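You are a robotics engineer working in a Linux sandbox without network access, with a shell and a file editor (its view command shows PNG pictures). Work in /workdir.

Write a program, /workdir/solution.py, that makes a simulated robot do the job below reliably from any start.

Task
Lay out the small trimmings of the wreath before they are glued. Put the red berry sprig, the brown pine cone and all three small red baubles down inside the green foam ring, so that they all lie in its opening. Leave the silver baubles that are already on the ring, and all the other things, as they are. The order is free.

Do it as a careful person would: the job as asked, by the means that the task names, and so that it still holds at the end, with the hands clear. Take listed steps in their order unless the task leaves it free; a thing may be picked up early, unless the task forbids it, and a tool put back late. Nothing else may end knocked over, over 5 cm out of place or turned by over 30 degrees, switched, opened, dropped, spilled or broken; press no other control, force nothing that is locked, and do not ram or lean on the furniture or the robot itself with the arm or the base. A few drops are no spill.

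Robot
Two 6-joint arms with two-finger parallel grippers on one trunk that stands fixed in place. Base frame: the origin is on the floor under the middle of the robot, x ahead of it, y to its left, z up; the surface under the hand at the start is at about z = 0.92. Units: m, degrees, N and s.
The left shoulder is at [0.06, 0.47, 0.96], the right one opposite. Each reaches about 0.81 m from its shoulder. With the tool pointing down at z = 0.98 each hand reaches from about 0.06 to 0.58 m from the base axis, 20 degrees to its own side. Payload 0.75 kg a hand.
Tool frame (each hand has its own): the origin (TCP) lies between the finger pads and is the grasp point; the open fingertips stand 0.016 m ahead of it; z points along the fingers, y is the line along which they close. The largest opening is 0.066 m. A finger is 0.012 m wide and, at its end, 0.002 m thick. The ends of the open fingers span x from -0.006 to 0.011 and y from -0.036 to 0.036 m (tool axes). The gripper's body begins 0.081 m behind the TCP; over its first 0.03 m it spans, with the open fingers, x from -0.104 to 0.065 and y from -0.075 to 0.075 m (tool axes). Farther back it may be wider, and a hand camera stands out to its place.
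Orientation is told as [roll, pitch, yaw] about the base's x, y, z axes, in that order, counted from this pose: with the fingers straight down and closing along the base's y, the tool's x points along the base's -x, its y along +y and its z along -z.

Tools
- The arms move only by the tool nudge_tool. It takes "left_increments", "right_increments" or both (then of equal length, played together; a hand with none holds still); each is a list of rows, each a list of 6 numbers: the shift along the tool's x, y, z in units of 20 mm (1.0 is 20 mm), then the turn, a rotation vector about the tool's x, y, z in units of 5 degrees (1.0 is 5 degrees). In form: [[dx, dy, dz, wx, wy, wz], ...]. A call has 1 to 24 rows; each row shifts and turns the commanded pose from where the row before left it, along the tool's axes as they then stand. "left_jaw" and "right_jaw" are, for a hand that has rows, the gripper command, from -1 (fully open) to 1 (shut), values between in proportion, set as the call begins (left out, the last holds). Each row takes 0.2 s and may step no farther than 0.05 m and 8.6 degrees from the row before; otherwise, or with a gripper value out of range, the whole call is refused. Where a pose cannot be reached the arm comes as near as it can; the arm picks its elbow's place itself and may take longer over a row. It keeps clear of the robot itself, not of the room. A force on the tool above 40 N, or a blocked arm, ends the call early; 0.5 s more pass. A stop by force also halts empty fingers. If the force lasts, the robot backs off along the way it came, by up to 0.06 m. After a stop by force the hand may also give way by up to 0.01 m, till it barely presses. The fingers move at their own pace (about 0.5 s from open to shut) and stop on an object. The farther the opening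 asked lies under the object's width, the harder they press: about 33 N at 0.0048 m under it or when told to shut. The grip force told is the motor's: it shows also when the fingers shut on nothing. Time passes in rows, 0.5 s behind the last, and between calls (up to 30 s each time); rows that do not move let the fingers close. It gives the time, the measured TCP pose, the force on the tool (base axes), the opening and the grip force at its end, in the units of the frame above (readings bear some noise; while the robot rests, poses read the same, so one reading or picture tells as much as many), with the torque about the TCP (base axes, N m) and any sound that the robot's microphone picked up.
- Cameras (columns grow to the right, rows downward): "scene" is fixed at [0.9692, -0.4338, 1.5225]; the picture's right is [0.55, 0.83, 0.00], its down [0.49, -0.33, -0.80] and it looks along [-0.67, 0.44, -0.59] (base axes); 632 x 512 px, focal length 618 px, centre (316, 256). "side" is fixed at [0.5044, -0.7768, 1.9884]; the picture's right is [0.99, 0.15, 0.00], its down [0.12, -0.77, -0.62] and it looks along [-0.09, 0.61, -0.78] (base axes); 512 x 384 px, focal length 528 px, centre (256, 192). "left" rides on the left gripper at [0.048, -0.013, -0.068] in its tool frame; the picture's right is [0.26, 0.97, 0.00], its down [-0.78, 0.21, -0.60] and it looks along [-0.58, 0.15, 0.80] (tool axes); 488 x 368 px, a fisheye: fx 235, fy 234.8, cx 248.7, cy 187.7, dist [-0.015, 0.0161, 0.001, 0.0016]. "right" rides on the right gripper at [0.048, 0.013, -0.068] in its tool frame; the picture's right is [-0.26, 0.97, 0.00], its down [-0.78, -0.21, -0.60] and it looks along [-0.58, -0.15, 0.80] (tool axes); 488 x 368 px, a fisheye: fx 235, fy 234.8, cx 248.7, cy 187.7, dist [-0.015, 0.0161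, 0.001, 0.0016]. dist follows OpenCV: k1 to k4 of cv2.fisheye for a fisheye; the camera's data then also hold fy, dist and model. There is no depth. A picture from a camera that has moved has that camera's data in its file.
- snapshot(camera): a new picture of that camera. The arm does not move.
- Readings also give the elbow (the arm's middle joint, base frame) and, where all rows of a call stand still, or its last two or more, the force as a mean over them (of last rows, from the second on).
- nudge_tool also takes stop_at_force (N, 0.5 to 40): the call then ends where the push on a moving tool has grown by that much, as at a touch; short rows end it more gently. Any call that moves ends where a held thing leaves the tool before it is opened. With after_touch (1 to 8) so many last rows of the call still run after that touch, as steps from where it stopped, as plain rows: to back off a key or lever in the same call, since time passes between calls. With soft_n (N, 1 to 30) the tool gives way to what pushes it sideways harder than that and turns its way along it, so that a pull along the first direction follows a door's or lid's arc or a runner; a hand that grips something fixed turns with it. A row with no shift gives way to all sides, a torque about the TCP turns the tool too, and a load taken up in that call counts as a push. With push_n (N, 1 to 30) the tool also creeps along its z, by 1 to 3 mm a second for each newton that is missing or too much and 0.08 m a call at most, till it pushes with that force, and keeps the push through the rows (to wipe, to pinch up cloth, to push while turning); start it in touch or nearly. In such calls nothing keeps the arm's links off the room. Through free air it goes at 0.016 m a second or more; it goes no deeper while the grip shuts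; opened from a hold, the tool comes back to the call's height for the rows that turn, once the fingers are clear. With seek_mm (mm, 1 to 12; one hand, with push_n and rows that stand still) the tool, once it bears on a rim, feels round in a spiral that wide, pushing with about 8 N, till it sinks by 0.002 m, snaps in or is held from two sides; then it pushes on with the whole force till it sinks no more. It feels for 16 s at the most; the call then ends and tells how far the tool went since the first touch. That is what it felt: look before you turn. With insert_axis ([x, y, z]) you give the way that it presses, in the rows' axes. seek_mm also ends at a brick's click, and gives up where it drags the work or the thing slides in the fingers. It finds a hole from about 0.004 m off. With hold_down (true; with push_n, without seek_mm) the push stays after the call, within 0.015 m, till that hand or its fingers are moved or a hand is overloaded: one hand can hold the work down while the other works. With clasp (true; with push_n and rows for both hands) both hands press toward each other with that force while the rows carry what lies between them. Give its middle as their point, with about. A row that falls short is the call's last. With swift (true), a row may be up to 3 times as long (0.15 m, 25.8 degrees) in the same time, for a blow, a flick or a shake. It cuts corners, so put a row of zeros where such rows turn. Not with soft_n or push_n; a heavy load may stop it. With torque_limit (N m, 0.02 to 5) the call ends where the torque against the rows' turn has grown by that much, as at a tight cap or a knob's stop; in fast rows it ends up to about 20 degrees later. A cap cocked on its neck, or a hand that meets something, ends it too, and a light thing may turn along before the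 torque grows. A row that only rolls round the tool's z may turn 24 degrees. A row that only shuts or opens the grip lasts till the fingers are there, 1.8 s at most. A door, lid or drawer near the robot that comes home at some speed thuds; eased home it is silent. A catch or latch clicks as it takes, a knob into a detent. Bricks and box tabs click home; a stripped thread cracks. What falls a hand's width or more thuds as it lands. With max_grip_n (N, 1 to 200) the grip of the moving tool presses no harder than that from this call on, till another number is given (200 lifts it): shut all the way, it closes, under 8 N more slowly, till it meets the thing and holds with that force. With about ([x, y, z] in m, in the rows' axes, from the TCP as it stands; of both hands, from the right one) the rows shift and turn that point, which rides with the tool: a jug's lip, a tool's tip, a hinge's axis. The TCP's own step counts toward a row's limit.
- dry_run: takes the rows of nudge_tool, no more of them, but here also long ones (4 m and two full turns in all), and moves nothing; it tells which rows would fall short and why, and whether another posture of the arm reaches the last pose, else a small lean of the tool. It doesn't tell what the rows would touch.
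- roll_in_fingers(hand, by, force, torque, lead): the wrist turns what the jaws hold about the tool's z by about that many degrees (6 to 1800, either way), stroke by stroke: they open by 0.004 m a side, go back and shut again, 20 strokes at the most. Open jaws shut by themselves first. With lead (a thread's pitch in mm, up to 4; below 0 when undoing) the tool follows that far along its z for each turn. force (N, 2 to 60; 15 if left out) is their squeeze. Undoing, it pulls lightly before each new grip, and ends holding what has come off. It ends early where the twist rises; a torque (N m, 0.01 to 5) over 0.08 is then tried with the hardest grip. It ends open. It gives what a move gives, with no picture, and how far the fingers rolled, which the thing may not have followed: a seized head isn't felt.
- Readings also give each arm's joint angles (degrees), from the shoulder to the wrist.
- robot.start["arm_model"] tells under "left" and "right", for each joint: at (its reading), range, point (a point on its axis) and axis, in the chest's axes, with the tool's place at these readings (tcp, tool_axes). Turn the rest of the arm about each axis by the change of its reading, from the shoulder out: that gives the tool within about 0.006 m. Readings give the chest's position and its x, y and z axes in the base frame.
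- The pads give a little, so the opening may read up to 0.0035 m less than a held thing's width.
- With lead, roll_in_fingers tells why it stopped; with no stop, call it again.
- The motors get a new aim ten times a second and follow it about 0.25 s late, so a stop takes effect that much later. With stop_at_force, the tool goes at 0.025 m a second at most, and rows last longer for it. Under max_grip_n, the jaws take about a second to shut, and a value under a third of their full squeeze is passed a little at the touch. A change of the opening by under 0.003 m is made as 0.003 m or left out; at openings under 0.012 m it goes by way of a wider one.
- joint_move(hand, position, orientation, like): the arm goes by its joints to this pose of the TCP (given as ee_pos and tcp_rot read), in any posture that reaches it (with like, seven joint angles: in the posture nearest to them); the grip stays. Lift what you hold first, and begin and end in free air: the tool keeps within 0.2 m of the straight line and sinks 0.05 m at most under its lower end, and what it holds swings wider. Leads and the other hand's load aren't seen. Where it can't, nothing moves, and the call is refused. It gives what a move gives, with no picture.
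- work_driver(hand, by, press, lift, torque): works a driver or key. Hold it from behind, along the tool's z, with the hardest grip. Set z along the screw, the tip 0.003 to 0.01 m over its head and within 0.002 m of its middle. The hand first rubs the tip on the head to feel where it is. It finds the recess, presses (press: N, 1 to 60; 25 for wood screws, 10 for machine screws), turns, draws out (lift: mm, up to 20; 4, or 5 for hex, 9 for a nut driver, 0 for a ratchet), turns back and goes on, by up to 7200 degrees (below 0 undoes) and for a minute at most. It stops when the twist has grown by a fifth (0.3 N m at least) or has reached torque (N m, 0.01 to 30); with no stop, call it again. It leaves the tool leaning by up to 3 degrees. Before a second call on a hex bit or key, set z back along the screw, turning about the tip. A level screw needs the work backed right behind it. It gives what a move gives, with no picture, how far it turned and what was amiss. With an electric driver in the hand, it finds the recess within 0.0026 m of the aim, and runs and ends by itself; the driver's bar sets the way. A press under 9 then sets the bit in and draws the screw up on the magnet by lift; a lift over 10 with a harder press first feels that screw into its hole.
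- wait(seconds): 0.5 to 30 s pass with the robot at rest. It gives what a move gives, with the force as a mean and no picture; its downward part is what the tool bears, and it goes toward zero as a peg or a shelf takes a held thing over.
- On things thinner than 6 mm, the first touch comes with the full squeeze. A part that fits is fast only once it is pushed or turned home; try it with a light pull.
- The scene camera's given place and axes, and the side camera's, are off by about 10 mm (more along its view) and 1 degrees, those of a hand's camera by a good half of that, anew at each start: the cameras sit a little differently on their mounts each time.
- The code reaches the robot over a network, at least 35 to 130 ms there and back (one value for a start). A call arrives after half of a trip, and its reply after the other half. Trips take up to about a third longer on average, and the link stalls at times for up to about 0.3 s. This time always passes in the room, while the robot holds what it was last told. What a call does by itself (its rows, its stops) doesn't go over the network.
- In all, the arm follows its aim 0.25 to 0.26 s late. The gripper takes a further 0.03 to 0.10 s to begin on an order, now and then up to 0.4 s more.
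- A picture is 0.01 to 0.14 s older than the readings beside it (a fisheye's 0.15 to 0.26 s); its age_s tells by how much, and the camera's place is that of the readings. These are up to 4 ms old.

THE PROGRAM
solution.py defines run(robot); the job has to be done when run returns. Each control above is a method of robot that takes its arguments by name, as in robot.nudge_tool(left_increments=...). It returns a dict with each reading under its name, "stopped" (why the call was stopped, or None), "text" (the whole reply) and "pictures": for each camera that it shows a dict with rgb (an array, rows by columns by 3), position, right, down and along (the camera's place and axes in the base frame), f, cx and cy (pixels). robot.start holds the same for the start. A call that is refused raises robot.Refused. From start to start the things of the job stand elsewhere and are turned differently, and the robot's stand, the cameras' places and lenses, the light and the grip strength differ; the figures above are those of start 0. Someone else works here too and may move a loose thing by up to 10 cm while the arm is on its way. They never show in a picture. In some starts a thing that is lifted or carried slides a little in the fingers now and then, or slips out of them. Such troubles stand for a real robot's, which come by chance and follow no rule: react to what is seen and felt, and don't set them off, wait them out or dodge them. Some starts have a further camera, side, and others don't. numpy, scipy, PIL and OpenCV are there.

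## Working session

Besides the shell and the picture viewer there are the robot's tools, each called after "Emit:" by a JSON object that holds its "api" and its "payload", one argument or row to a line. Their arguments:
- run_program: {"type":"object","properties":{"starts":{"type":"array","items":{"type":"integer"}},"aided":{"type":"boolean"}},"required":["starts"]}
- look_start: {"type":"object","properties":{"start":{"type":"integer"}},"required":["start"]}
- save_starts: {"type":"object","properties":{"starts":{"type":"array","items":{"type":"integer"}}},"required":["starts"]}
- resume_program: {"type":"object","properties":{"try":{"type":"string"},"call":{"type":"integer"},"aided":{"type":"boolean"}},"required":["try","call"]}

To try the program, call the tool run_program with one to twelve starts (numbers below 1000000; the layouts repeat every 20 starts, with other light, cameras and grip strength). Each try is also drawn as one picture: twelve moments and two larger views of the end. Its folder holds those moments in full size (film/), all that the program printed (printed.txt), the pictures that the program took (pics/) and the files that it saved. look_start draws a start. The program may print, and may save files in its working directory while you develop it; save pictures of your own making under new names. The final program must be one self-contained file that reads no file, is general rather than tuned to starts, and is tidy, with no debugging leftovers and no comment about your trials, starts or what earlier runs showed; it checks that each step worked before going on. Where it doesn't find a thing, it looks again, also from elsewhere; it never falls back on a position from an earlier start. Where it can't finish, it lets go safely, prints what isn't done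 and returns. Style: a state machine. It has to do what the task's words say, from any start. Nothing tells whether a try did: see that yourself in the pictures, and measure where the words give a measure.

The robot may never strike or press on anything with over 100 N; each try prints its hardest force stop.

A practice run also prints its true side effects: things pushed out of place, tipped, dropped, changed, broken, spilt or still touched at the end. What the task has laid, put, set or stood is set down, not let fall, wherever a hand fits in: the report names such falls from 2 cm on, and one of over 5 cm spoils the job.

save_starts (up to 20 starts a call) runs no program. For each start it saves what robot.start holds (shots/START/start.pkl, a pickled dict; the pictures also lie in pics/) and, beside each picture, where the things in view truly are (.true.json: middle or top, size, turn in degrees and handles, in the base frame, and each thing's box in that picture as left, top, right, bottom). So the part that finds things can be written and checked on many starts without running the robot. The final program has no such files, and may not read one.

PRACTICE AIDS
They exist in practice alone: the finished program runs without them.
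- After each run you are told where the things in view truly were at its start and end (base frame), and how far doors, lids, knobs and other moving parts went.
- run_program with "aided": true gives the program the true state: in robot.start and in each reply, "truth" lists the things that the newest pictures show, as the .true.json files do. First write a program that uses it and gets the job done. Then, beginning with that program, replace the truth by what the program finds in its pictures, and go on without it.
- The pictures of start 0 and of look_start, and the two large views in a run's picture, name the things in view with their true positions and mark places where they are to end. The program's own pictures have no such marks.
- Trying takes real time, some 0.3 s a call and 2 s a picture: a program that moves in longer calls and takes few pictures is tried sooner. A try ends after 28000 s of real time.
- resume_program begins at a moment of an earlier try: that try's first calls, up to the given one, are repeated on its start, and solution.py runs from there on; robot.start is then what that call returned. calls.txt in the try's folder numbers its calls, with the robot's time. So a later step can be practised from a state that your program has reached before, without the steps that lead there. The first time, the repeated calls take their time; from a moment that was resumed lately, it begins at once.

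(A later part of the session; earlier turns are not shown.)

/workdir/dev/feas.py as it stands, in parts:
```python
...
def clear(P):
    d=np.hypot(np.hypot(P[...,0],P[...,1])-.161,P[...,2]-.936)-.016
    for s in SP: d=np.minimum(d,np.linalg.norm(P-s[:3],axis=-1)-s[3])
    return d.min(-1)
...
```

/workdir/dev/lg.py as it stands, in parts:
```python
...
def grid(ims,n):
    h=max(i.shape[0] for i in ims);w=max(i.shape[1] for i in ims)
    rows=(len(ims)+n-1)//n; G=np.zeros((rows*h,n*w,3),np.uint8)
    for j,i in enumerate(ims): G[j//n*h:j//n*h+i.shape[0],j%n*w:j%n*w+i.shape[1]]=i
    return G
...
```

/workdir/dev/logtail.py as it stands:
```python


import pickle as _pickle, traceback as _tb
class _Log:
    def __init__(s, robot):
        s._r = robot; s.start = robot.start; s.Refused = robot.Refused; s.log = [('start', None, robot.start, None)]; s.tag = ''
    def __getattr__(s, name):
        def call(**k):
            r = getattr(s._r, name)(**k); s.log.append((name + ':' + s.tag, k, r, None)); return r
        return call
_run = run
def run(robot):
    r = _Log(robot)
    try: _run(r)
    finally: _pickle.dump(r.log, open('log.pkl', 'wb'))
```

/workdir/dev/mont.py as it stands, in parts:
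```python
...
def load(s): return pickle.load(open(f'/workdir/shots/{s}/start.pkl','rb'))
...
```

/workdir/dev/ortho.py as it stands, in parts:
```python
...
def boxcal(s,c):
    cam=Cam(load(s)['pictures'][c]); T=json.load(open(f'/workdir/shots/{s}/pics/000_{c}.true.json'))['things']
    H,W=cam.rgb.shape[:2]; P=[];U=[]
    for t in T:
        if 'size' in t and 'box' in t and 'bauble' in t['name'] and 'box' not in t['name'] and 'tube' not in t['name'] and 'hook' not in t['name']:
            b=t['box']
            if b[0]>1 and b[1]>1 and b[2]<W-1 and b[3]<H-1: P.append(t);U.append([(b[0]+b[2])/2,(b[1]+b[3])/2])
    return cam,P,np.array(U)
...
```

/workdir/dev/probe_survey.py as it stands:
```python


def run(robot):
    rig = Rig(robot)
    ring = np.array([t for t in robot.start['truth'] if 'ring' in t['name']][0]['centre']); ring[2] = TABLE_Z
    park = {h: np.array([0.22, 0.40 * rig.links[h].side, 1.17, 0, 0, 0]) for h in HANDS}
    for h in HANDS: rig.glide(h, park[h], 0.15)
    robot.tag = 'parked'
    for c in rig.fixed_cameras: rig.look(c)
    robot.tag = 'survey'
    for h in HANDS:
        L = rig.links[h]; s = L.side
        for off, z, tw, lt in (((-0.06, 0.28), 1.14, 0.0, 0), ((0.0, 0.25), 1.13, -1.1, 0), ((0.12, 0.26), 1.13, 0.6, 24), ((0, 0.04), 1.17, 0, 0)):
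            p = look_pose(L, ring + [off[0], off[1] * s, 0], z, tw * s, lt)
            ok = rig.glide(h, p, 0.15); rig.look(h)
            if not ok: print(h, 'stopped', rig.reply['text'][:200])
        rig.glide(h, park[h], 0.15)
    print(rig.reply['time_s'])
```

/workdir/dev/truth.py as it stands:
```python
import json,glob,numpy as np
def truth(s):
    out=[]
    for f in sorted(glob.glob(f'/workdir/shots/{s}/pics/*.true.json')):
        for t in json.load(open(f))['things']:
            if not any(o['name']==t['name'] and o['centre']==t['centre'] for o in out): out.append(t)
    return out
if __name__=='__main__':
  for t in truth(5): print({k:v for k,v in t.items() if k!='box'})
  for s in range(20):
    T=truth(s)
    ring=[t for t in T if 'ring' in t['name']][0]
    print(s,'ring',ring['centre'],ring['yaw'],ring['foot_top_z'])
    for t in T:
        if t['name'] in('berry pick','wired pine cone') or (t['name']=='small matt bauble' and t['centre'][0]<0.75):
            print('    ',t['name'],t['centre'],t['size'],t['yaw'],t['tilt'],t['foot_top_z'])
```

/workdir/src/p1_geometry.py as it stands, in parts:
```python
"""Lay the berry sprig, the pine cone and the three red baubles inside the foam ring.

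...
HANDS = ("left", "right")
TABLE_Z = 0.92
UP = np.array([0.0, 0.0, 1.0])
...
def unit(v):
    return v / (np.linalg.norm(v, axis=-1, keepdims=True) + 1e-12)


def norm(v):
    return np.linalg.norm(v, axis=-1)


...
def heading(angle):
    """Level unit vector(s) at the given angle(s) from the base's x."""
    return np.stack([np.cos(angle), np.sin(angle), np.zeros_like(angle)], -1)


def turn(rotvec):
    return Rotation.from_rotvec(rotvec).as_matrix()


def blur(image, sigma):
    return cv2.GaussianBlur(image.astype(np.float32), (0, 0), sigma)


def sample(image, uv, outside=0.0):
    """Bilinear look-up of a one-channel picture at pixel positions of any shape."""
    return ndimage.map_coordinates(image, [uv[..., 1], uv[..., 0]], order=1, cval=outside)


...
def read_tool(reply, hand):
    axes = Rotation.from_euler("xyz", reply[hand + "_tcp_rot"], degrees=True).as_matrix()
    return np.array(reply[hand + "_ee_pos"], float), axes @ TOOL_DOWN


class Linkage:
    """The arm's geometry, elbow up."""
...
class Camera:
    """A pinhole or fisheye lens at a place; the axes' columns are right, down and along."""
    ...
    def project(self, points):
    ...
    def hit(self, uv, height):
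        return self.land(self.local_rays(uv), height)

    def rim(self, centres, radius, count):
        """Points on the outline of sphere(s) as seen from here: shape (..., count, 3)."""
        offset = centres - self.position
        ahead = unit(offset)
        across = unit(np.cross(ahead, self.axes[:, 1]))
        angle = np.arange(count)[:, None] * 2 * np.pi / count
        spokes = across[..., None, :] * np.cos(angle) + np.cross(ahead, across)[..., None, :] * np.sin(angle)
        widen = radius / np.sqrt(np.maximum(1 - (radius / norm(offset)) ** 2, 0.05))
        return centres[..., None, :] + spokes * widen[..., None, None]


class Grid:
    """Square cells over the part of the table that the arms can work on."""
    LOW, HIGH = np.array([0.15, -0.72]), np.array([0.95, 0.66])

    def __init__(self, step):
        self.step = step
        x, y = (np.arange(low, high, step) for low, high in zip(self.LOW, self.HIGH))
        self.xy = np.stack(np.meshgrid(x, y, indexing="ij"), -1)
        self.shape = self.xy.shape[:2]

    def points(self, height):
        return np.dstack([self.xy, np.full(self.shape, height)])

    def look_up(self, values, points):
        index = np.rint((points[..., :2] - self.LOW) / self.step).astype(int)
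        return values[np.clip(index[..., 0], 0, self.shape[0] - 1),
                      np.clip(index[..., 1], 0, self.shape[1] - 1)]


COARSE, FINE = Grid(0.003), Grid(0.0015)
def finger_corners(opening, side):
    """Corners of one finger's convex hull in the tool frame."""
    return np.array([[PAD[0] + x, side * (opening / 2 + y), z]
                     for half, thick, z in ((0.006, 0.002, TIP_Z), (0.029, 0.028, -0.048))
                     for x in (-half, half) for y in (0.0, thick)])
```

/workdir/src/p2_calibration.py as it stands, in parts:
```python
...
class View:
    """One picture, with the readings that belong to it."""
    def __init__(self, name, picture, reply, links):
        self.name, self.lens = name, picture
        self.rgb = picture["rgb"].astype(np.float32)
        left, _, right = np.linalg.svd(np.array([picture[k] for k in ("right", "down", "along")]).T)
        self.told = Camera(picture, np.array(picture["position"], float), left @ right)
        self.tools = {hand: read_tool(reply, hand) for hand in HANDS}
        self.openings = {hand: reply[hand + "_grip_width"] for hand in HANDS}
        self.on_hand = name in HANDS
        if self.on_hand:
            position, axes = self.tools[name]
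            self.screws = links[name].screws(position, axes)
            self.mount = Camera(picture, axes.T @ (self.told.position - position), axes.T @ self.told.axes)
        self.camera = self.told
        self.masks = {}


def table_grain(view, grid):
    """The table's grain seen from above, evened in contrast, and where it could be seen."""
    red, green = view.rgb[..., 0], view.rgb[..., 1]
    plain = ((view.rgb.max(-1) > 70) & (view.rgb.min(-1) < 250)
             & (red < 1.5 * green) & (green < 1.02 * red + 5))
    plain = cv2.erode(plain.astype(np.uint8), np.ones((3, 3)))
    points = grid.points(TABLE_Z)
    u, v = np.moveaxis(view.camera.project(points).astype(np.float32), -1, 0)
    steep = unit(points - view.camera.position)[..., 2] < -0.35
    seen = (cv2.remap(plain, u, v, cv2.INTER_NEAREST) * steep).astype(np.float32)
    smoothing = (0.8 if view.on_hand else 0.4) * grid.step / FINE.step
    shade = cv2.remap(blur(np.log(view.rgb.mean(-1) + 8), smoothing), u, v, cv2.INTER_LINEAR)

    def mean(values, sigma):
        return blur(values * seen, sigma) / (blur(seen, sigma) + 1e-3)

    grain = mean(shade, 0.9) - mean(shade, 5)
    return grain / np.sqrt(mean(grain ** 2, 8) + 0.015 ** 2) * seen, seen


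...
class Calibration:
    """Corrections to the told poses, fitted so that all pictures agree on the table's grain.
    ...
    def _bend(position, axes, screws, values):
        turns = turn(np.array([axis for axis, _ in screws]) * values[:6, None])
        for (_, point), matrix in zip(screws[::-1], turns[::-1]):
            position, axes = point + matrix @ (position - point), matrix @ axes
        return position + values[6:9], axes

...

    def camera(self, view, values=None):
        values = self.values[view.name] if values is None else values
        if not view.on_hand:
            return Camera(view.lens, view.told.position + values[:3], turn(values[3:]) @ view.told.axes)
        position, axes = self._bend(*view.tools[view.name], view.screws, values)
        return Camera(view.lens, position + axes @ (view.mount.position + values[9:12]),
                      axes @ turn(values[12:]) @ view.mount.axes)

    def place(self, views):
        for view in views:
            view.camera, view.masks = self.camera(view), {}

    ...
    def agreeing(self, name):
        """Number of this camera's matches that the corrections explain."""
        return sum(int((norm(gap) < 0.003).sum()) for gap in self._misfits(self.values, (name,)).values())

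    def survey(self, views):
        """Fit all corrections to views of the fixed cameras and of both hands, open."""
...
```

```bash
cd /workdir
cat > dev/srcs.py <<'EOF'
import glob, sys, types
def module(upto='p9'):
    m = types.ModuleType('sol'); sys.modules['sol'] = m
    for f in sorted(glob.glob('/workdir/src/p*.py')):
        if f.split('/')[-1][:2] <= upto: exec(compile(open(f).read(), f, 'exec'), m.__dict__)
    return m
EOF
cat > dev/cache.py <<'EOF'
import pickle,time,sys,numpy as np
from srcs import module
from truth import truth
S=module('p2')
RUNS=[0,1,2,3,5,7,9,10,13,17,18,19]
def views_of(S,run,tags=('survey','parked')):
    L=pickle.load(open(f'/workdir/runs/{run}/log.pkl','rb')); st=L[0][2]; last=st
    links={h:S.Linkage(st,h) for h in S.HANDS}; V=[]
    for name,k,r,cmd in L[1:]:
        if 'left_ee_pos' in r: last=r
        if name.startswith('snapshot'):
            c=k['camera']; V.append(S.View(c,r['pictures'][c],last,links))
    return st,links,V
def get(S,s):
    st,links,V=views_of(S,f'006_start{s}')
    cal=S.Calibration(links,list(dict.fromkeys(v.name for v in V))); cal.values=pickle.load(open(f'/tmp/cal{s}.pkl','rb')); cal.place(V)
    return st,links,V,cal
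if __name__=='__main__':
  from ortho import boxcal
  for s in map(int,sys.argv[1:]):
    st,links,V=views_of(S,f'006_start{s}')
    t=time.time(); cal=S.Calibration(links,list(dict.fromkeys(v.name for v in V))); ok=cal.survey(V)
    pickle.dump(cal.values,open(f'/tmp/cal{s}.pkl','wb'))
    _,P,U=boxcal(s,'scene'); sc=V[0]
    e=np.array([sc.camera.hit(u,t['centre'][2])-t['centre'] for t,u in zip(P,U) if 'small' in t['name']])[:,:2]*1000
    print(s,ok,'%.0fs'%(time.time()-t),{n:cal.agreeing(n) for n in cal.values},sum(len(r[0]) for r in cal.pairs.values()),'scene err',e.round(0).tolist())
EOF
cd dev; export OMP_NUM_THREADS=1 OPENBLAS_NUM_THREADS=1; python3 cache.py 0 1 2 3 5 7 > /tmp/c1 & python3 cache.py 9 10 13 17 18 19 > /tmp/c2; wait; cat /tmp/c1 /tmp/c2
```

```text
0 True 11s {'scene': 1061, 'side': 1252, 'left': 917, 'right': 949} 2435 scene err [[7.0, -1.0], [9.0, -4.0], [6.0, -2.0]]
1 True 11s {'scene': 1787, 'side': 1726, 'left': 965, 'right': 2488} 3929 scene err [[4.0, 7.0], [4.0, 5.0], [3.0, 7.0]]
2 True 13s {'scene': 2021, 'side': 2089, 'left': 2175, 'right': 2373} 4967 scene err [[6.0, 7.0], [3.0, 3.0], [5.0, 10.0]]
3 True 13s {'scene': 2428, 'side': 2434, 'left': 2513, 'right': 3276} 6118 scene err [[4.0, -2.0], [4.0, -4.0], [3.0, -4.0]]
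5 True 11s {'scene': 1341, 'side': 1194, 'left': 1089, 'right': 1391} 2776 scene err [[5.0, -1.0], [7.0, -3.0], [4.0, -1.0]]
7 True 12s {'scene': 2429, 'side': 1786, 'left': 2090, 'right': 2732} 5140 scene err [[3.0, -5.0], [2.0, -6.0], [2.0, -5.0]]
9 True 13s {'scene': 2257, 'side': 2007, 'left': 1203, 'right': 2969} 4757 scene err [[4.0, 3.0], [4.0, -0.0], [3.0, 3.0], [2.0, 3.0], [1.0, 3.0]]
10 True 11s {'scene': 1585, 'side': 1808, 'left': 1624, 'right': 1785} 3829 scene err [[8.0, 2.0], [7.0, -1.0], [7.0, 3.0]]
13 True 12s {'scene': 1988, 'side': 2538, 'left': 2415, 'right': 2719} 5443 scene err [[2.0, 2.0], [5.0, 0.0], [1.0, 3.0]]
17 True 13s {'scene': 2914, 'side': 2776, 'left': 2621, 'right': 3190} 6365 scene err [[7.0, 1.0], [8.0, -3.0], [4.0, -0.0]]
18 True 12s {'scene': 2104, 'side': 2311, 'left': 1998, 'right': 2230} 4771 scene err [[-2.0, -5.0], [4.0, -10.0], [-6.0, -6.0]]
19 True 13s {'scene': 2751, 'side': 3238, 'left': 2859, 'right': 3803} 7126 scene err [[-3.0, 6.0], [-3.0, 4.0], [-2.0, 6.0]]
```

```bash
cd /workdir/dev && python3 -c "
from cache import *; from lg import grid,lab; import cv2
st,links,V,cal=get(S,13)
ims=[lab(cv2.resize(v.rgb[...,::-1].astype(np.uint8),(400,302),interpolation=cv2.INTER_AREA),v.name) for v in V]
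st,links,V,cal=get(S,17)
ims+=[lab(cv2.resize(v.rgb[...,::-1].astype(np.uint8),(400,302),interpolation=cv2.INTER_AREA),v.name) for v in (V[0],V[-2])]
cv2.imwrite('a.png',grid(ims,4))
"
```

```text
(no output)
```

View /workdir/dev/a.png

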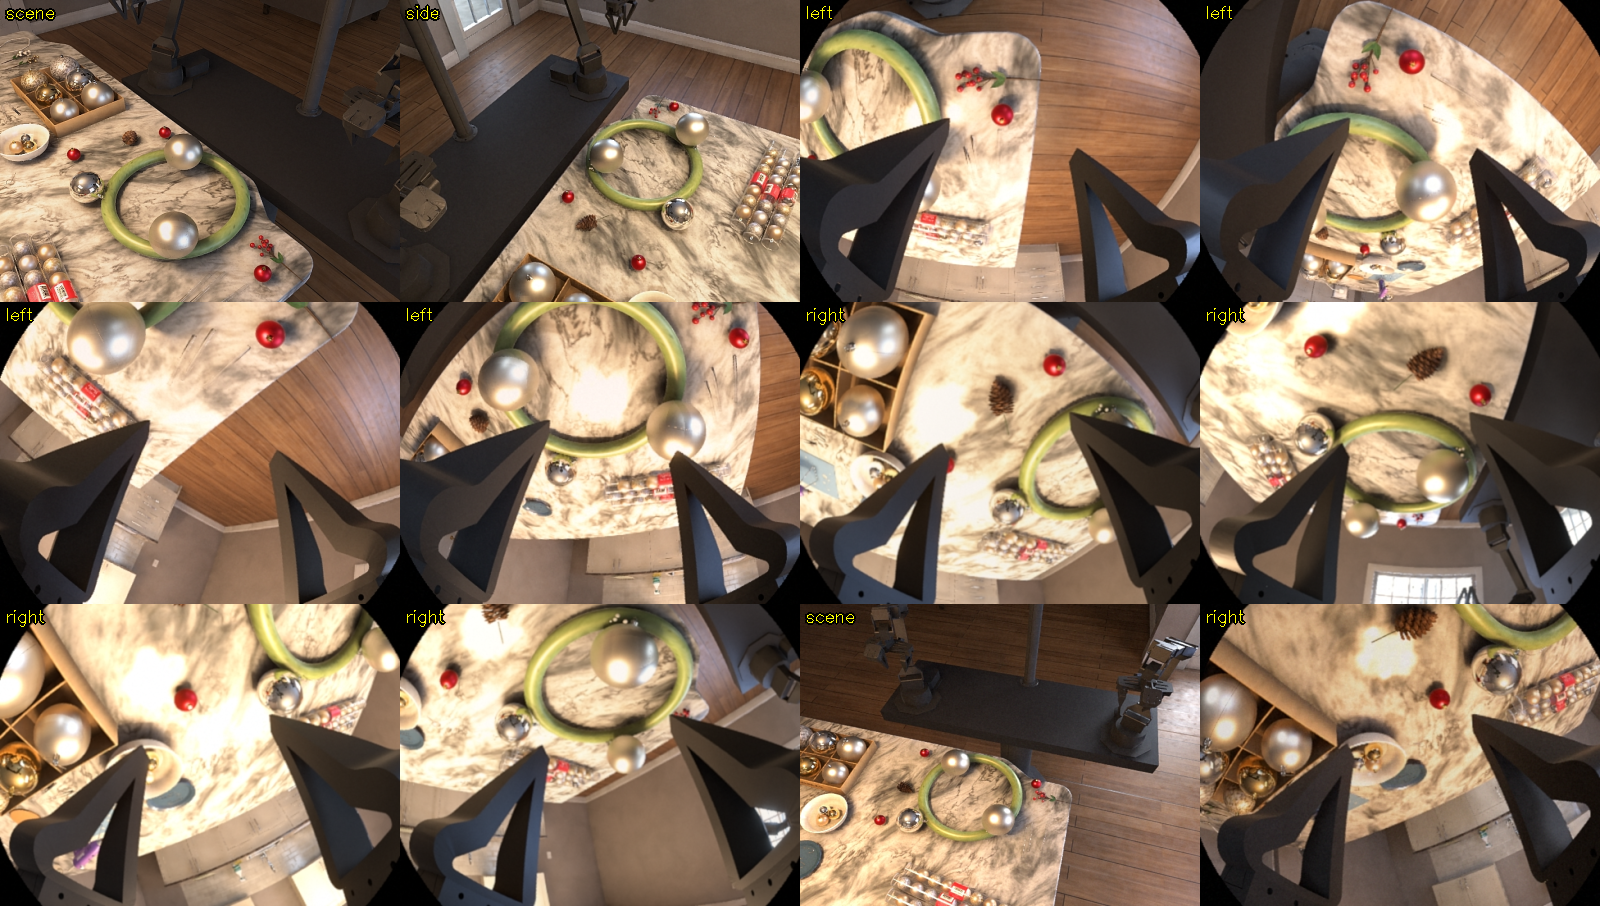

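```bash
cd /workdir/dev && cat > col.py <<'EOF'
from cache import *; import cv2
import collections
acc=collections.defaultdict(list)
for s in RUNS:
    st,links,V,cal=get(S,s); T=truth(s); g=lambda n:[t for t in T if n in t['name']]
    ring=np.array(g('ring')[0]['centre']); sp=g('berry pick')[0]; sp=[t for t in g('berry pick') if t['centre'][0]<.6][0]
    u=S.heading(np.radians(sp['yaw'])); co=g('pine cone')[0]
    balls=[np.array(t['centre'])-[0,0,.004] for t in g('small matt') if t['centre'][0]<.73 and t['centre'][2]<.945]
    # offset
    for v in V:
        m=v.rgb.max(-1); ok=(v.rgb.max(-1)<250); thr=np.percentile(m[ok],80); white=np.median(v.rgb[ok&(m>thr)],0)
        def px(p,r,pick):
            c=v.camera.project(p); d=np.linalg.norm(p-v.camera.position); R=max(1,int(r/d*v.lens['f']))
            if not(R<c[0]<v.rgb.shape[1]-R-1 and R<c[1]<(130 if v.on_hand else v.rgb.shape[0]-R-1)) : return None
            P=v.rgb[int(c[1])-R:int(c[1])+R+1,int(c[0])-R:int(c[0])+R+1].reshape(-1,3)+8
            f=np.c_[np.log(P[:,0]/P[:,1]),np.log(P[:,1]/P[:,2]),P.max(1)/white.max()]
            return f[np.argsort(pick(f))[int(.85*(len(f)-1))]] if pick else np.median(f,0)
        w=np.r_[np.log(white[0]/white[1]),np.log(white[1]/white[2]),white.max()]
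        k='hand' if v.on_hand else 'fix'; acc['white',k].append(w)
        O=np.array([.003,0,0])
        for n,p,r,pick in [('ball',b+O,.008,None) for b in balls]+[('cone',np.array(co['centre'])+O,.008,None),('conehi',np.array(co['centre'])+O,.008,lambda f:f[:,0]),('berry',np.array(sp['centre'])-u*.042+O,.014,lambda f:f[:,0]),('leaf',np.array(sp['centre'])+O,.01,lambda f:-f[:,0]),
             ('ring',ring+[-.1,.126,0]+O,.005,None),('ring',ring+[0,-.161,0]+O,.005,None),('marble',ring+[0,0,-.016],.04,lambda f:-f[:,2]),('marbleg',ring+[0,0,-.016],.04,lambda f:-f[:,0]),('box',ring+[0,-.403,.01],.004,None),('floor',ring+[0,.5,-.016],.03,None)]:
            f=px(p,r,pick)
            if f is not None: acc[n,k].append(f-[w[0],w[1],0])
for k in sorted(acc): print(k,len(acc[k]),*[np.percentile(np.array(acc[k])[:,i],[3,20,50,80,97]).round(2) for i in range(3)])
EOF
python3 col.py
```

```text
('ball', 'fix') 72 [0.82 1.32 1.53 1.64 1.73] [-0.32 -0.22 -0.19 -0.15 -0.04] [0.66 0.76 0.85 0.96 1.08]
('ball', 'hand') 100 [0.49 1.22 1.4  1.53 1.65] [-0.47 -0.31 -0.18 -0.09  0.12] [0.54 0.7  0.81 0.92 1.08]
('berry', 'fix') 24 [0.49 0.66 0.77 0.94 1.24] [-0.32 -0.14 -0.07  0.01  0.12] [0.46 0.59 0.65 0.75 0.9 ]
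('berry', 'hand') 35 [0.53 0.78 0.89 0.96 1.02] [-0.23 -0.15 -0.05  0.05  0.17] [0.27 0.6  0.88 1.03 1.15]
('box', 'fix') 24 [0.04 0.11 0.13 0.23 0.27] [0.07 0.12 0.17 0.34 0.45] [0.46 0.66 0.77 0.87 1.01]
('box', 'hand') 28 [-0.15 -0.04  0.13  0.18  0.3 ] [-0.23 -0.16  0.14  0.17  0.31] [0.04 0.04 0.73 0.84 1.  ]
('cone', 'fix') 24 [0.2  0.22 0.29 0.33 0.42] [0.05 0.09 0.17 0.31 0.37] [0.18 0.28 0.37 0.47 0.57]
('cone', 'hand') 29 [0.19 0.22 0.28 0.33 0.4 ] [0.03 0.06 0.12 0.27 0.36] [0.3  0.32 0.38 0.48 0.63]
('conehi', 'fix') 24 [0.28 0.31 0.38 0.44 0.68] [0.08 0.17 0.33 0.55 0.69] [0.16 0.23 0.29 0.44 0.54]
('conehi', 'hand') 29 [0.26 0.28 0.33 0.39 0.48] [0.04 0.08 0.23 0.37 0.48] [0.21 0.26 0.33 0.43 0.58]
('floor', 'fix') 18 [-0.08  0.01  0.1   0.14  0.17] [-0.3  -0.25 -0.08  0.02  0.13] [0.43 0.47 0.55 0.63 0.8 ]
('floor', 'hand') 12 [0.08 0.14 0.18 0.21 0.28] [-0.09  0.    0.13  0.16  0.17] [0.66 0.71 0.82 0.92 0.95]
('leaf', 'fix') 24 [-0.36 -0.33 -0.24 -0.18 -0.14] [-0.16 -0.04  0.1   0.27  0.4 ] [0.38 0.42 0.45 0.52 0.58]
('leaf', 'hand') 30 [-0.36 -0.33 -0.29 -0.17 -0.14] [0.18 0.29 0.34 0.38 0.49] [0.47 0.51 0.59 0.67 0.79]
('marble', 'fix') 24 [-0.02 -0.    0.01  0.03  0.05] [-0.03 -0.02  0.01  0.04  0.12] [0.74 0.82 0.87 0.9  0.95]
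('marble', 'hand') 25 [-0.16 -0.1   0.03  0.07  0.13] [-0.23 -0.08  0.01  0.07  0.17] [0.78 0.84 1.01 1.16 1.25]
('marbleg', 'fix') 24 [-0.1  -0.03 -0.02 -0.01 -0.01] [-0.09 -0.03 -0.02 -0.01  0.01] [0.96 1.03 1.09 1.15 1.28]
('marbleg', 'hand') 25 [-0.17 -0.13 -0.09 -0.02  0.01] [-0.22 -0.17 -0.11 -0.    0.01] [1.03 1.06 1.13 1.2  1.25]
('ring', 'fix') 48 [-0.23 -0.16 -0.12 -0.09 -0.06] [0.25 0.33 0.42 0.46 0.49] [0.68 0.77 0.84 0.92 1.06]
('ring', 'hand') 49 [-0.3  -0.22 -0.1  -0.06  0.  ] [-0.08  0.15  0.26  0.39  0.46] [0.36 0.78 0.93 1.03 1.13]
('white', 'fix') 24 [0.09 0.13 0.15 0.18 0.22] [0.18 0.2  0.21 0.23 0.28] [191.42 202.   212.5  219.8  225.86]
('white', 'hand') 96 [-0.02  0.08  0.13  0.16  0.21] [0.09 0.15 0.2  0.23 0.26] [200.7  216.   225.   235.   243.15]
```

```bash
cd /workdir/dev && cat > tab.py <<'EOF'
from cache import *; import cv2; from lg import grid,lab
ims=[]
for s in (1,13,17):
    st,links,V,cal=get(S,s); V=[v for v in V if v.name!='side']
    G=[S.table_grain(v,S.FINE) for v in V]; g=np.array([a for a,b in G]); seen=np.array([b for a,b in G])
    n=seen.sum(0); sg=5
    agree=S.blur(g.sum(0)**2-(g**2).sum(0),sg)/(S.blur(np.maximum(n-1,0)*(g**2).sum(0),sg)+.05)
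    uv=V[0].camera.project(S.FINE.points(.92)).astype(np.float32)
    o=cv2.remap(V[0].rgb[...,::-1].astype(np.uint8),uv[...,0],uv[...,1],1)
    a=cv2.applyColorMap((np.clip(agree,0,1)*255).astype(np.uint8),cv2.COLORMAP_JET)
    ims+=[cv2.resize(x,None,fx=.7,fy=.7) for x in(o,a)]
cv2.imwrite('a.png',grid(ims,2))
EOF
python3 tab.py
```

```text
(no output)
```

View /workdir/dev/a.png

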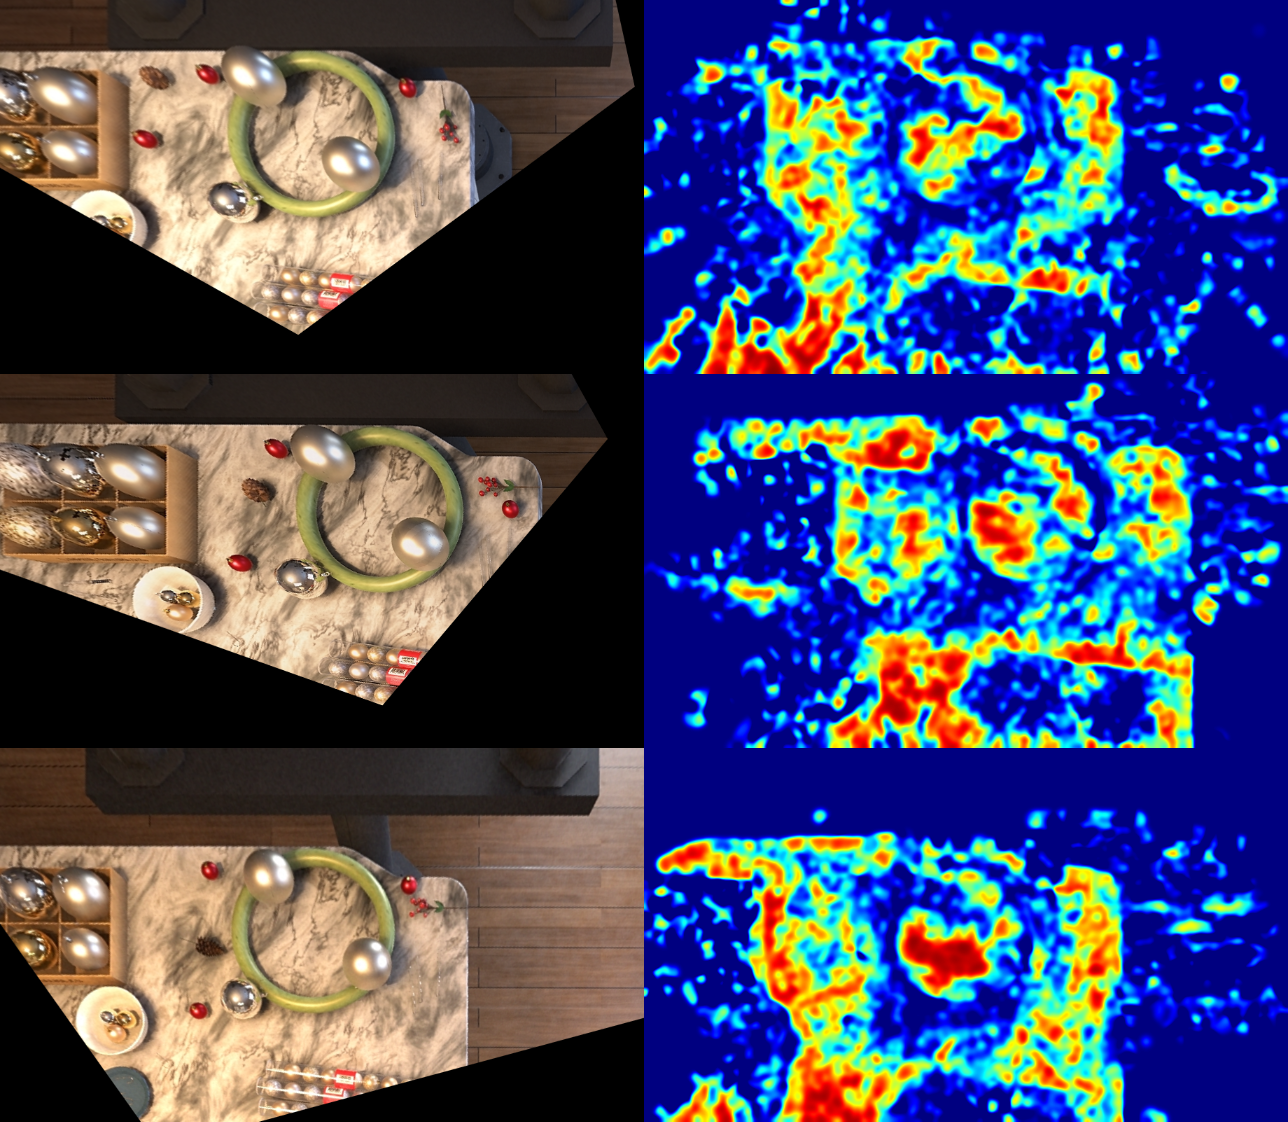

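```bash
cd /workdir && python3 - <<'EOF'
p='src/p1_geometry.py'; s=open(p).read()
a=s.index('    def rim(self, centres'); b=s.index('class Grid')
s=s[:a]+'''    def spokes(self, centres, shape, count):
        """Vectors from the centre(s) of an ellipsoid to its outline as seen from here.

        The shape is the matrix that turns a unit sphere into the ellipsoid."""
        offset = (centres - self.position) @ np.linalg.inv(shape).T
        across = unit(np.cross(offset, self.axes[:, 1]))[..., None, :]
        angle = np.arange(count)[:, None] * 2 * np.pi / count
        spokes = across * np.cos(angle) + np.cross(unit(offset)[..., None, :], across) * np.sin(angle)
        return spokes @ shape.T / np.sqrt(np.maximum(1 - norm(offset) ** -2.0, 0.05))[..., None, None]


'''+s[b:]
open(p,'w').write(s)
p='src/p2_calibration.py'; s=open(p).read()
s=s.replace('''        self.camera = self.told
        self.masks = {}
''','''        self.camera = self.told
''').replace("view.camera, view.masks = self.camera(view), {}","view.camera = self.camera(view)")
s=s.replace('''        self.tools = {hand: read_tool(reply, hand) for hand in HANDS}
        self.openings = {hand: reply[hand + "_grip_width"] for hand in HANDS}
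''','').replace('''            position, axes = self.tools[name]
''','''            self.opening = reply[name + "_grip_width"]
            self.tool = position, axes = read_tool(reply, name)
''').replace("*view.tools[view.name]","*view.tool")
s=s.replace('''        self.camera = self.told
''','''        self.camera = self.told
        self.clear = np.ones(self.rgb.shape[:2], np.float32)     # 0 where the table is hidden
''')
s=s.replace('''    plain = cv2.erode(plain.astype(np.uint8), np.ones((3, 3)))
''','''    plain = cv2.erode((plain * view.clear).astype(np.uint8), np.ones((3, 3)))
''')
open(p,'w').write(s)
EOF
cat > src/p3_perception.py <<'EOF'


# ---------------------------------------------------------------------------- perception

@dataclass(frozen=True)
class Kind:
    """A sort of trimming; its frame has its origin at the grasp point and x along its length."""
    name: str
    count: int
    height: float           # of the grasp point over the table
    width: float            # between the fingers
    opening: float          # of the fingers before the grasp
    twist: float            # how far the fingers may be turned from square
    body: tuple             # spheres (x, y, z, radius) that cover it


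BAUBLE = Kind("red bauble", 3, 0.0175, 0.035, 0.054, np.pi,
              ((0, 0, 0, 0.0175), (0, 0, 0.02, 0.005)))
CONE = Kind("pine cone", 1, 0.019, 0.040, 0.062, np.radians(30),
            ((-0.009, 0, 0, 0.02), (0.009, 0, 0, 0.02), (-0.05, 0, 0.012, 0.002), (0.05, 0, 0.012, 0.002)))
SPRIG = Kind("berry sprig", 1, 0.010, 0.020, 0.050, np.radians(8),
             ((0, 0, 0, 0.012), (-0.03, 0, 0.002, 0.016), (-0.05, 0, 0.002, 0.015),
              (0.025, 0, -0.003, 0.003), (0.045, 0, -0.004, 0.003), (0.065, 0, -0.005, 0.003)))
KINDS = (BAUBLE, CONE, SPRIG)


@dataclass(eq=False)
class Trimming:
    kind: Kind
    centre: np.ndarray
    yaw: float = 0.0
    score: float = 1.0
    blur: float = 1.0       # metres to a pixel in the picture that showed it

    def spheres(self):
        body = np.array(self.kind.body)
        return np.c_[self.centre + body[:, :3] @ turn(self.yaw * UP).T, body[:, 3]]


@dataclass
class Ring:
    centre: np.ndarray
    radius: float
    TUBE = 0.016

    def spheres(self, count=72):
        line = self.centre + self.radius * heading(np.arange(count) * 2 * np.pi / count)
        return np.c_[line, np.full(count, self.TUBE)]

    def room(self, spheres):
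        """Least distance from sphere(s) outward to the ring's inner edge."""
        return (self.radius - self.TUBE - norm((spheres[..., :2] - self.centre[:2])) - spheres[..., 3]).min(-1)


def colours(view):
    """Masks of the red, green and brown pixels, judged against the table's own colour."""
    top = view.rgb.max(-1)
    lit = (top < 250) & (top >= np.percentile(top[top < 250], 80))
    shade = np.log(view.rgb + 8) - np.log(np.median(view.rgb[lit], 0) + 8)
    redness, yellowness = shade[..., 0] - shade[..., 1], shade[..., 1] - shade[..., 2]
    red = (redness - 0.7 * np.maximum(yellowness, 0) > 0.48) & (top > 35)
    green = (yellowness - 2 * redness > 0.33) & (redness < -0.02) & (top > 35)
    brown = (redness + 0.3 * yellowness > 0.17) & (shade[..., 1] < -0.65) & ~red
    return red.astype(np.float32), green.astype(np.float32), brown.astype(np.float32)


def blot(mask, outlines):
    """Zero the mask inside the hull of each outline."""
    for outline in outlines:
        cv2.fillConvexPoly(mask, cv2.convexHull(np.clip(np.rint(outline), -4000, 4000).astype(np.int32)), 0)
    return mask


def sphere_outlines(camera, spheres, margin):
    return [camera.project(sphere[:3] + camera.spokes(sphere[:3], (sphere[3] + margin) * np.eye(3), 20))
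            for sphere in spheres if (sphere[:3] - camera.position) @ camera.axes[:, 2] > 0]


def mask_hidden(view, calibration, globes=()):
    """Mark what the hand's own fingers, the lens's rim and the large baubles hide."""
    view.clear[:] = 1
    blot(view.clear, sphere_outlines(view.camera, globes, 0.003))
    if view.on_hand:
        mount = calibration.mount(view)
        for side in (-1, 1):
            corners = finger_corners(view.opening, side)
            edges = corners[:, None, None] + np.linspace(0, 1, 5)[:, None] * (corners - corners[:, None])[:, :, None]
            blot(view.clear, [mount.project(edges.reshape(-1, 3))])
        rows, columns = np.indices(view.clear.shape)
        view.clear[norm(np.dstack([columns, rows]) - mount.centre) > 1.03 * mount.focal[0]] = 0
        view.clear[:] = cv2.erode(view.clear, np.ones((5, 5)))


def from_above(view, mask, grid, height):
    """A picture's mask, drawn on the grid at that height over the table."""
    points = grid.points(TABLE_Z + height)
    u, v = np.moveaxis(view.camera.project(points).astype(np.float32), -1, 0)
    return cv2.remap(mask, u, v, cv2.INTER_LINEAR) * (unit(points - view.camera.position)[..., 2] < -0.4)


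def peaks(points, scores, least, spacing, most=8):
    """Indices of the best scores that lie at least that far from each other."""
    found, scores = [], scores.copy()
    while len(found) < most and len(scores) and scores.max() >= least:
        found.append(scores.argmax())
        scores[norm(points - points[found[-1]]) < spacing] = -np.inf
    return found


def silhouette(view, mask, centres, shape):
    """How well the mask fills the ellipsoid(s) and ends at the outline: 1 at best."""
    spokes = view.camera.spokes(centres, shape, 20)
    means = []
    for scales in ((0.4, 0.7, 0.9), (1.1, 1.3)):
        uv = view.camera.project(centres[:, None, None] + np.array(scales)[:, None, None] * spokes[:, None])
        seen = sample(view.clear, uv)
        means.append(((sample(mask, uv) * seen).sum((1, 2)) / (seen.sum((1, 2)) + 1e-6), seen.mean((1, 2))))
    (inside, inside_seen), (outside, outside_seen) = means
    return (inside - outside) * np.clip(np.minimum(inside_seen, outside_seen) / 0.6, 0, 1)


def best_spot(points, scores, index, slack=0.08):
    """Middle of the top of the scores' peak at that index."""
    weights = np.maximum(scores - scores[index] + slack, 0) * (norm(points - points[index]) < 0.008)
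    return weights @ points / weights.sum()


def find_baubles(view, red):
    points = FINE.points(TABLE_Z + BAUBLE.height)[blur(from_above(view, red, FINE, BAUBLE.height), 4) > 0.45]
    scores = silhouette(view, red, points, BAUBLE.height * np.eye(3))
    return [Trimming(BAUBLE, best_spot(points, scores, index), score=scores[index])
            for index in peaks(points, scores, 0.62, 0.028)]


def find_cones(view, brown):
    brown = cv2.morphologyEx(brown, cv2.MORPH_CLOSE, np.ones((5, 5) if view.on_hand else (3, 3)))
    above = from_above(view, brown * view.clear, COARSE, CONE.height)
    stands_out = (blur(above, 3) - blur(above, 12)).ravel()
    cells, yaws, cones = COARSE.points(TABLE_Z + CONE.height).reshape(-1, 3), np.radians(np.arange(0, 180, 15)), []
    for cell in cells[peaks(cells, stands_out, 0.3, 0.04)]:
        points = FINE.points(cell[2])[norm(FINE.xy - cell[:2]) < 0.012]
        scores = np.array([silhouette(view, brown, points, turn(yaw * UP) * [0.027, 0.019, 0.019]) for yaw in yaws])
        if scores.max() > 0.55:
            yaw = np.angle(scores.max(1) @ np.exp(2j * yaws)) / 2
            centre = best_spot(points, scores.max(0), scores.max(0).argmax())
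            cones.append(Trimming(CONE, centre, yaw, scores.max()))
    return cones


def find_sprigs(view, red, green):
    """A sprig is a loose cluster of red with its leaves a few centimetres off."""
    berries, leaves = (from_above(view, mask * view.clear, FINE, SPRIG.height) for mask in (red, green))
    cells, sprigs = FINE.points(TABLE_Z + SPRIG.height).reshape(-1, 3), []
    density, leafiness = blur(berries, 7).ravel(), blur(leaves, 4).ravel()

    def middle(mask, point, radius):
        for _ in range(3):
            near = norm(cells - point) < radius
            weights = mask.ravel()[near] + 1e-9
            point = weights @ cells[near] / weights.sum()
        return point

    for index in peaks(cells, density, 0.1, 0.04):
        cluster = middle(berries, cells[index], 0.028)
        beside = leafiness * (np.abs(norm(cells - cluster) - 0.04) < 0.012)
        if beside.max() > 0.15 and density[index] < 0.8:
            centre = middle(leaves, cells[beside.argmax()], 0.02)
            yaw = np.arctan2(*(centre - cluster)[1::-1])
            sprigs.append(Trimming(SPRIG, centre, yaw, min(1.0, 3 * density[index], 2 * beside.max())))
    return sprigs


def find_trimmings(view, ring):
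    red, green, brown = colours(view)
    baubles = find_baubles(view, red)
    for bauble in baubles:
        outlines = sphere_outlines(view.camera, bauble.spheres(), 0.004)
        blot(red, outlines)
        blot(brown, outlines)
    blot(green, sphere_outlines(view.camera, ring.spheres(), 0.007))
    found = baubles + find_cones(view, brown) + find_sprigs(view, red, green)
    for thing in found:
        thing.blur = norm(thing.centre - view.camera.position) / view.camera.focal[0]
    return found


def find_ring(views):
    """The circle on which the views' green lies, or None."""
    greens = [from_above(view, colours(view)[1] * view.clear, COARSE, Ring.TUBE) for view in views]
    green = np.sum(greens, 0) / np.maximum(np.sum([from_above(view, view.clear, COARSE, Ring.TUBE)
                                                   for view in views], 0), 1)
    distance = COARSE.step * np.hypot(*np.mgrid[-75:76, -75:76])
    best, circle = 0.25, None
    for radius in np.arange(0.11, 0.21, 0.006):
        band = np.abs(distance - radius) < 0.01
        votes = cv2.filter2D(green, -1, (band / band.sum()).astype(np.float32), borderType=cv2.BORDER_CONSTANT)
        if votes.max() > best:
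            best, circle = votes.max(), np.r_[COARSE.xy.reshape(-1, 2)[votes.argmax()], radius]
    if circle is None:
        return None
    for _ in range(3):
        near = np.abs(norm(COARSE.xy - circle[:2]) - circle[2]) < 0.03
        circle = least_squares(lambda c: (norm(COARSE.xy[near] - c[:2]) - c[2]) * green[near], circle).x
    return Ring(np.r_[circle[:2], TABLE_Z + Ring.TUBE], circle[2])


def edge_directions(view, tolerance):
    """Edge strength as a vector of the doubled edge angle, so that opposite edges agree."""
    shade = blur(np.log(view.rgb + 20), 1.0)
    slope = np.gradient(shade, axis=1) + 1j * np.gradient(shade, axis=0)
    field = (slope ** 2).sum(-1) / ((np.abs(slope) ** 2).sum(-1) + 0.03 ** 2) * view.clear
    sigma = tolerance * view.camera.focal[0] / (view.camera.position[2] - TABLE_Z)
    return blur(field.real, sigma) + 1j * blur(field.imag, sigma)


def roundness(views, fields, centres, radius):
    """How well edges follow the outline of sphere(s) in all the views."""
    total, seen = 0.0, 0.0
    for view, edges in zip(views, fields):
        uv = view.camera.project(centres[:, None] + view.camera.spokes(centres, radius * np.eye(3), 24))
        outward = unit(uv - uv.mean(1, keepdims=True)) @ [1, 1j]
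        total += (sample(edges, uv) * outward.conj() ** 2).real.mean(1)
        seen += sample(view.clear, uv).mean(1)
    return total / (seen + 1.5)


def find_globes(views):
    """The large baubles, as rows of (x, y, z, radius)."""
    rough, sharp = ([edge_directions(view, tolerance) for view in views] for tolerance in (0.004, 0.0015))
    cells = COARSE.xy[::3, ::3].reshape(-1, 2)
    spheres, scores = [], []
    for radius in (0.039, 0.048):
        for lift in (0.003, 0.016, 0.029):
            centres = np.c_[cells, np.full(len(cells), TABLE_Z + radius + lift)]
            spheres.append(np.c_[centres, np.full(len(cells), radius)])
            scores.append(roundness(views, rough, centres, radius))
    spheres, scores, fits = np.concatenate(spheres), np.concatenate(scores), []
    for sphere in spheres[peaks(spheres, scores, 0.06, 0.04, most=24)]:
        fits.append(minimize(lambda s: -roundness(views, sharp, s[None, :3], s[3])[0], sphere, method="Nelder-Mead",
                             options=dict(initial_simplex=sphere + 0.004 * np.eye(5, 4), xatol=5e-4, maxfev=120)))
    spheres, scores = np.array([fit.x for fit in fits]).reshape(-1, 4), np.array([-fit.fun for fit in fits])
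    print([(np.round(spheres[i]*1000).astype(int).tolist(), round(scores[i],2)) for i in peaks(spheres, scores, 0.1, 0.06, most=24)])
    return spheres[peaks(spheres, scores, 0.2, 0.06, most=24)]


def find_bare_table(views):
    """Cells where the views agree on the table's grain."""
    grains, seen = np.moveaxis(np.array([table_grain(view, FINE) for view in views]), 1, 0)
    energy = (grains ** 2).sum(0)
    agreement = blur(grains.sum(0) ** 2 - energy, 5) / (blur(np.maximum(seen.sum(0) - 1, 0) * energy, 5) + 0.05)
    return agreement
EOF
python3 - <<'EOF'
p='/workdir/src/p2_calibration.py'; s=open(p).read()
a=s.index('    def camera(self, view, values=None)'); b=s.index('    def place(self')
s=s[:a]+'''    def mount(self, view, values=None):
        """A hand's camera in the frame of its tool."""
        values = self.values[view.name] if values is None else values
        return Camera(view.lens, view.mount.position + values[9:12], turn(values[12:]) @ view.mount.axes)

    def camera(self, view, values):
        if not view.on_hand:
            return Camera(view.lens, view.told.position + values[:3], turn(values[3:]) @ view.told.axes)
        (position, axes), mount = self._bend(*view.tool, view.screws, values), self.mount(view, values)
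        return Camera(view.lens, position + axes @ mount.position, axes @ mount.axes)

'''+s[b:]
s=s.replace("view.camera = self.camera(view)","view.camera = self.camera(view, self.values[view.name])")
open(p,'w').write(s)
EOF
cd dev; sed -i "s/S=module('p2')/S=module('p3')/" cache.py; cat > per1.py <<'EOF'
from cache import *
for s in map(int,sys.argv[1:]):
    st,links,V,cal=get(S,s); T=truth(s); rt=np.array([t for t in T if 'ring' in t['name']][0]['centre'])
    V=[v for v in V if v.name!='side']
    for v in V: S.mask_hidden(v,cal)
    t=time.time(); ring=S.find_ring(V); t1=time.time()
    print(s,'ring',((ring.centre-rt)*1000).round(1),round(ring.radius,4),'%.1fs'%(t1-t))
    G=S.find_globes(V); print('%.1fs'%(time.time()-t1))
    pickle.dump((ring.centre,ring.radius,G),open(f'/tmp/map{s}.pkl','wb'))
EOF
export OMP_NUM_THREADS=1; python3 per1.py 13 > /tmp/c1 & python3 per1.py 17; wait; cat /tmp/c1
```

```text
17 ring [ 2.7 -2.4  0. ] 0.1557 0.4s
[([701, -188, 960, 38], np.float64(0.48)), ([645, 76, 999, 46], np.float64(0.47)), ([467, -122, 985, 47], np.float64(0.43)), ([495, -504, 975, 44], np.float64(0.42)), ([603, -499, 979, 35], np.float64(0.4)), ([756, -441, 947, 48], np.float64(0.34)), ([881, -418, 938, 29], np.float64(0.33)), ([489, -618, 969, 46], np.float64(0.32)), ([600, -610, 966, 38], np.float64(0.32)), ([709, -418, 988, 34], np.float64(0.25)), ([689, 37, 964, 51], np.float64(0.2)), ([581, -256, 951, 34], np.float64(0.17)), ([555, -132, 1000, 44], np.float64(0.17)), ([494, 63, 980, 39], np.float64(0.16)), ([837, 316, 964, 42], np.float64(0.16)), ([637, 315, 961, 37], np.float64(0.15))]
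6.8s
13 ring [ 2.2 -1.9  0. ] 0.1567 0.5s
[([599, -36, 961, 38], np.float64(0.48)), ([545, 228, 1000, 47], np.float64(0.47)), ([499, -351, 973, 34], np.float64(0.46)), ([397, -337, 985, 35], np.float64(0.38)), ([361, 22, 987, 41], np.float64(0.3)), ([499, -466, 962, 39], np.float64(0.3)), ([764, -264, 946, 28], np.float64(0.26)), ([621, -279, 974, 39], np.float64(0.26)), ([368, -406, 936, 37], np.float64(0.25)), ([302, -104, 941, 34], np.float64(0.23)), ([394, -484, 954, 35], np.float64(0.22)), ([594, 164, 985, 35], np.float64(0.2)), ([445, -22, 1001, 51], np.float64(0.19)), ([505, 64, 955, 45], np.float64(0.15)), ([450, 241, 997, 47], np.float64(0.15))]
7.1s
```

```bash
cd /workdir && python3 - <<'EOF'
p='src/p3_perception.py'; s=open(p).read()
a=s.index('def edge_directions'); b=s.index('def roundness')
s=s[:a]+'''def edge_directions(view, tolerance):
    """Thin edges as vectors of their doubled angle, so that opposite edges agree, spread sideways."""
    shade = 1000 * blur(np.log(view.rgb + 20), 1.0)
    across, down = np.gradient(shade, axis=1), np.gradient(shade, axis=0)
    edges = cv2.Canny(across.astype(np.int16), down.astype(np.int16), 10, 25, L2gradient=True) > 0
    doubled = ((across + 1j * down) ** 2).sum(-1)
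    sigma = tolerance * view.camera.focal[0] / (view.camera.position[2] - TABLE_Z)
    field = doubled / (np.abs(doubled) + 30 ** 2) * edges * view.clear * 2.5 * sigma
    return blur(field.real, sigma) + 1j * blur(field.imag, sigma)


'''+s[b:]
s=s.replace("round(scores[i],2)) for","round(float(scores[i]),2)) for")
open(p,'w').write(s)
EOF
cd dev; export OMP_NUM_THREADS=1; python3 per1.py 13 0 > /tmp/c1 & python3 per1.py 17 1; wait; cat /tmp/c1
```

```text
17 ring [ 2.7 -2.4  0. ] 0.1557 0.5s
[([646, 76, 999, 47], 0.51), ([701, -188, 958, 39], 0.51), ([466, -122, 984, 47], 0.48), ([601, -503, 964, 40], 0.46), ([493, -503, 973, 48], 0.42), ([606, -616, 966, 36], 0.37), ([761, -427, 956, 36], 0.34), ([496, -618, 969, 45], 0.3), ([885, -423, 948, 33], 0.24), ([709, -417, 989, 33], 0.23), ([485, -716, 962, 34], 0.19), ([856, 245, 961, 37], 0.17), ([493, 61, 978, 42], 0.17), ([635, 318, 960, 38], 0.16), ([832, 314, 969, 42], 0.15), ([694, 46, 972, 46], 0.14)]
7.1s
1 ring [1. 2. 0.] 0.1568 0.4s
[([543, 82, 1000, 47], 0.55), ([364, -117, 984, 48], 0.53), ([599, -182, 959, 38], 0.52), ([393, -499, 971, 48], 0.41), ([408, -609, 976, 32], 0.37), ([506, -615, 959, 40], 0.36), ([623, -418, 981, 36], 0.29), ([506, -487, 973, 39], 0.27), ([398, -756, 946, 32], 0.27), ([765, -420, 955, 41], 0.22), ([820, -345, 997, 39], 0.18), ([394, 67, 990, 44], 0.17), ([349, -47, 963, 39], 0.16)]
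7.3s
13 ring [ 2.2 -1.9  0. ] 0.1567 0.6s
[([545, 228, 1000, 48], 0.59), ([499, -352, 964, 40], 0.52), ([599, -36, 959, 39], 0.5), ([365, 30, 985, 48], 0.5), ([390, -352, 971, 48], 0.45), ([497, -467, 959, 38], 0.39), ([589, -558, 974, 34], 0.24), ([393, -472, 959, 33], 0.24), ([620, -276, 975, 39], 0.23), ([800, -277, 953, 44], 0.23), ([442, -23, 1004, 52], 0.2), ([396, -573, 972, 41], 0.19), ([231, -283, 995, 43], 0.19), ([597, -438, 967, 35], 0.17), ([348, 95, 959, 41], 0.16), ([609, 181, 976, 40], 0.14)]
7.5s
0 ring [4.6 0.5 0. ] 0.1553 0.4s
[([598, 127, 1000, 47], 0.55), ([418, -71, 985, 48], 0.51), ([650, -137, 958, 39], 0.49), ([443, -452, 973, 48], 0.47), ([553, -448, 968, 42], 0.35), ([557, -571, 959, 41], 0.31), ([455, -601, 957, 43], 0.26), ([673, -380, 963, 41], 0.25), ([526, -528, 992, 36], 0.23), ([446, -535, 980, 35], 0.22), ([811, -374, 957, 41], 0.2), ([271, -424, 992, 48], 0.2), ([151, 386, 990, 43], 0.19), ([207, 460, 986, 49], 0.18), ([230, 327, 969, 38], 0.18), ([528, -116, 996, 52], 0.14)]
7.3s
```

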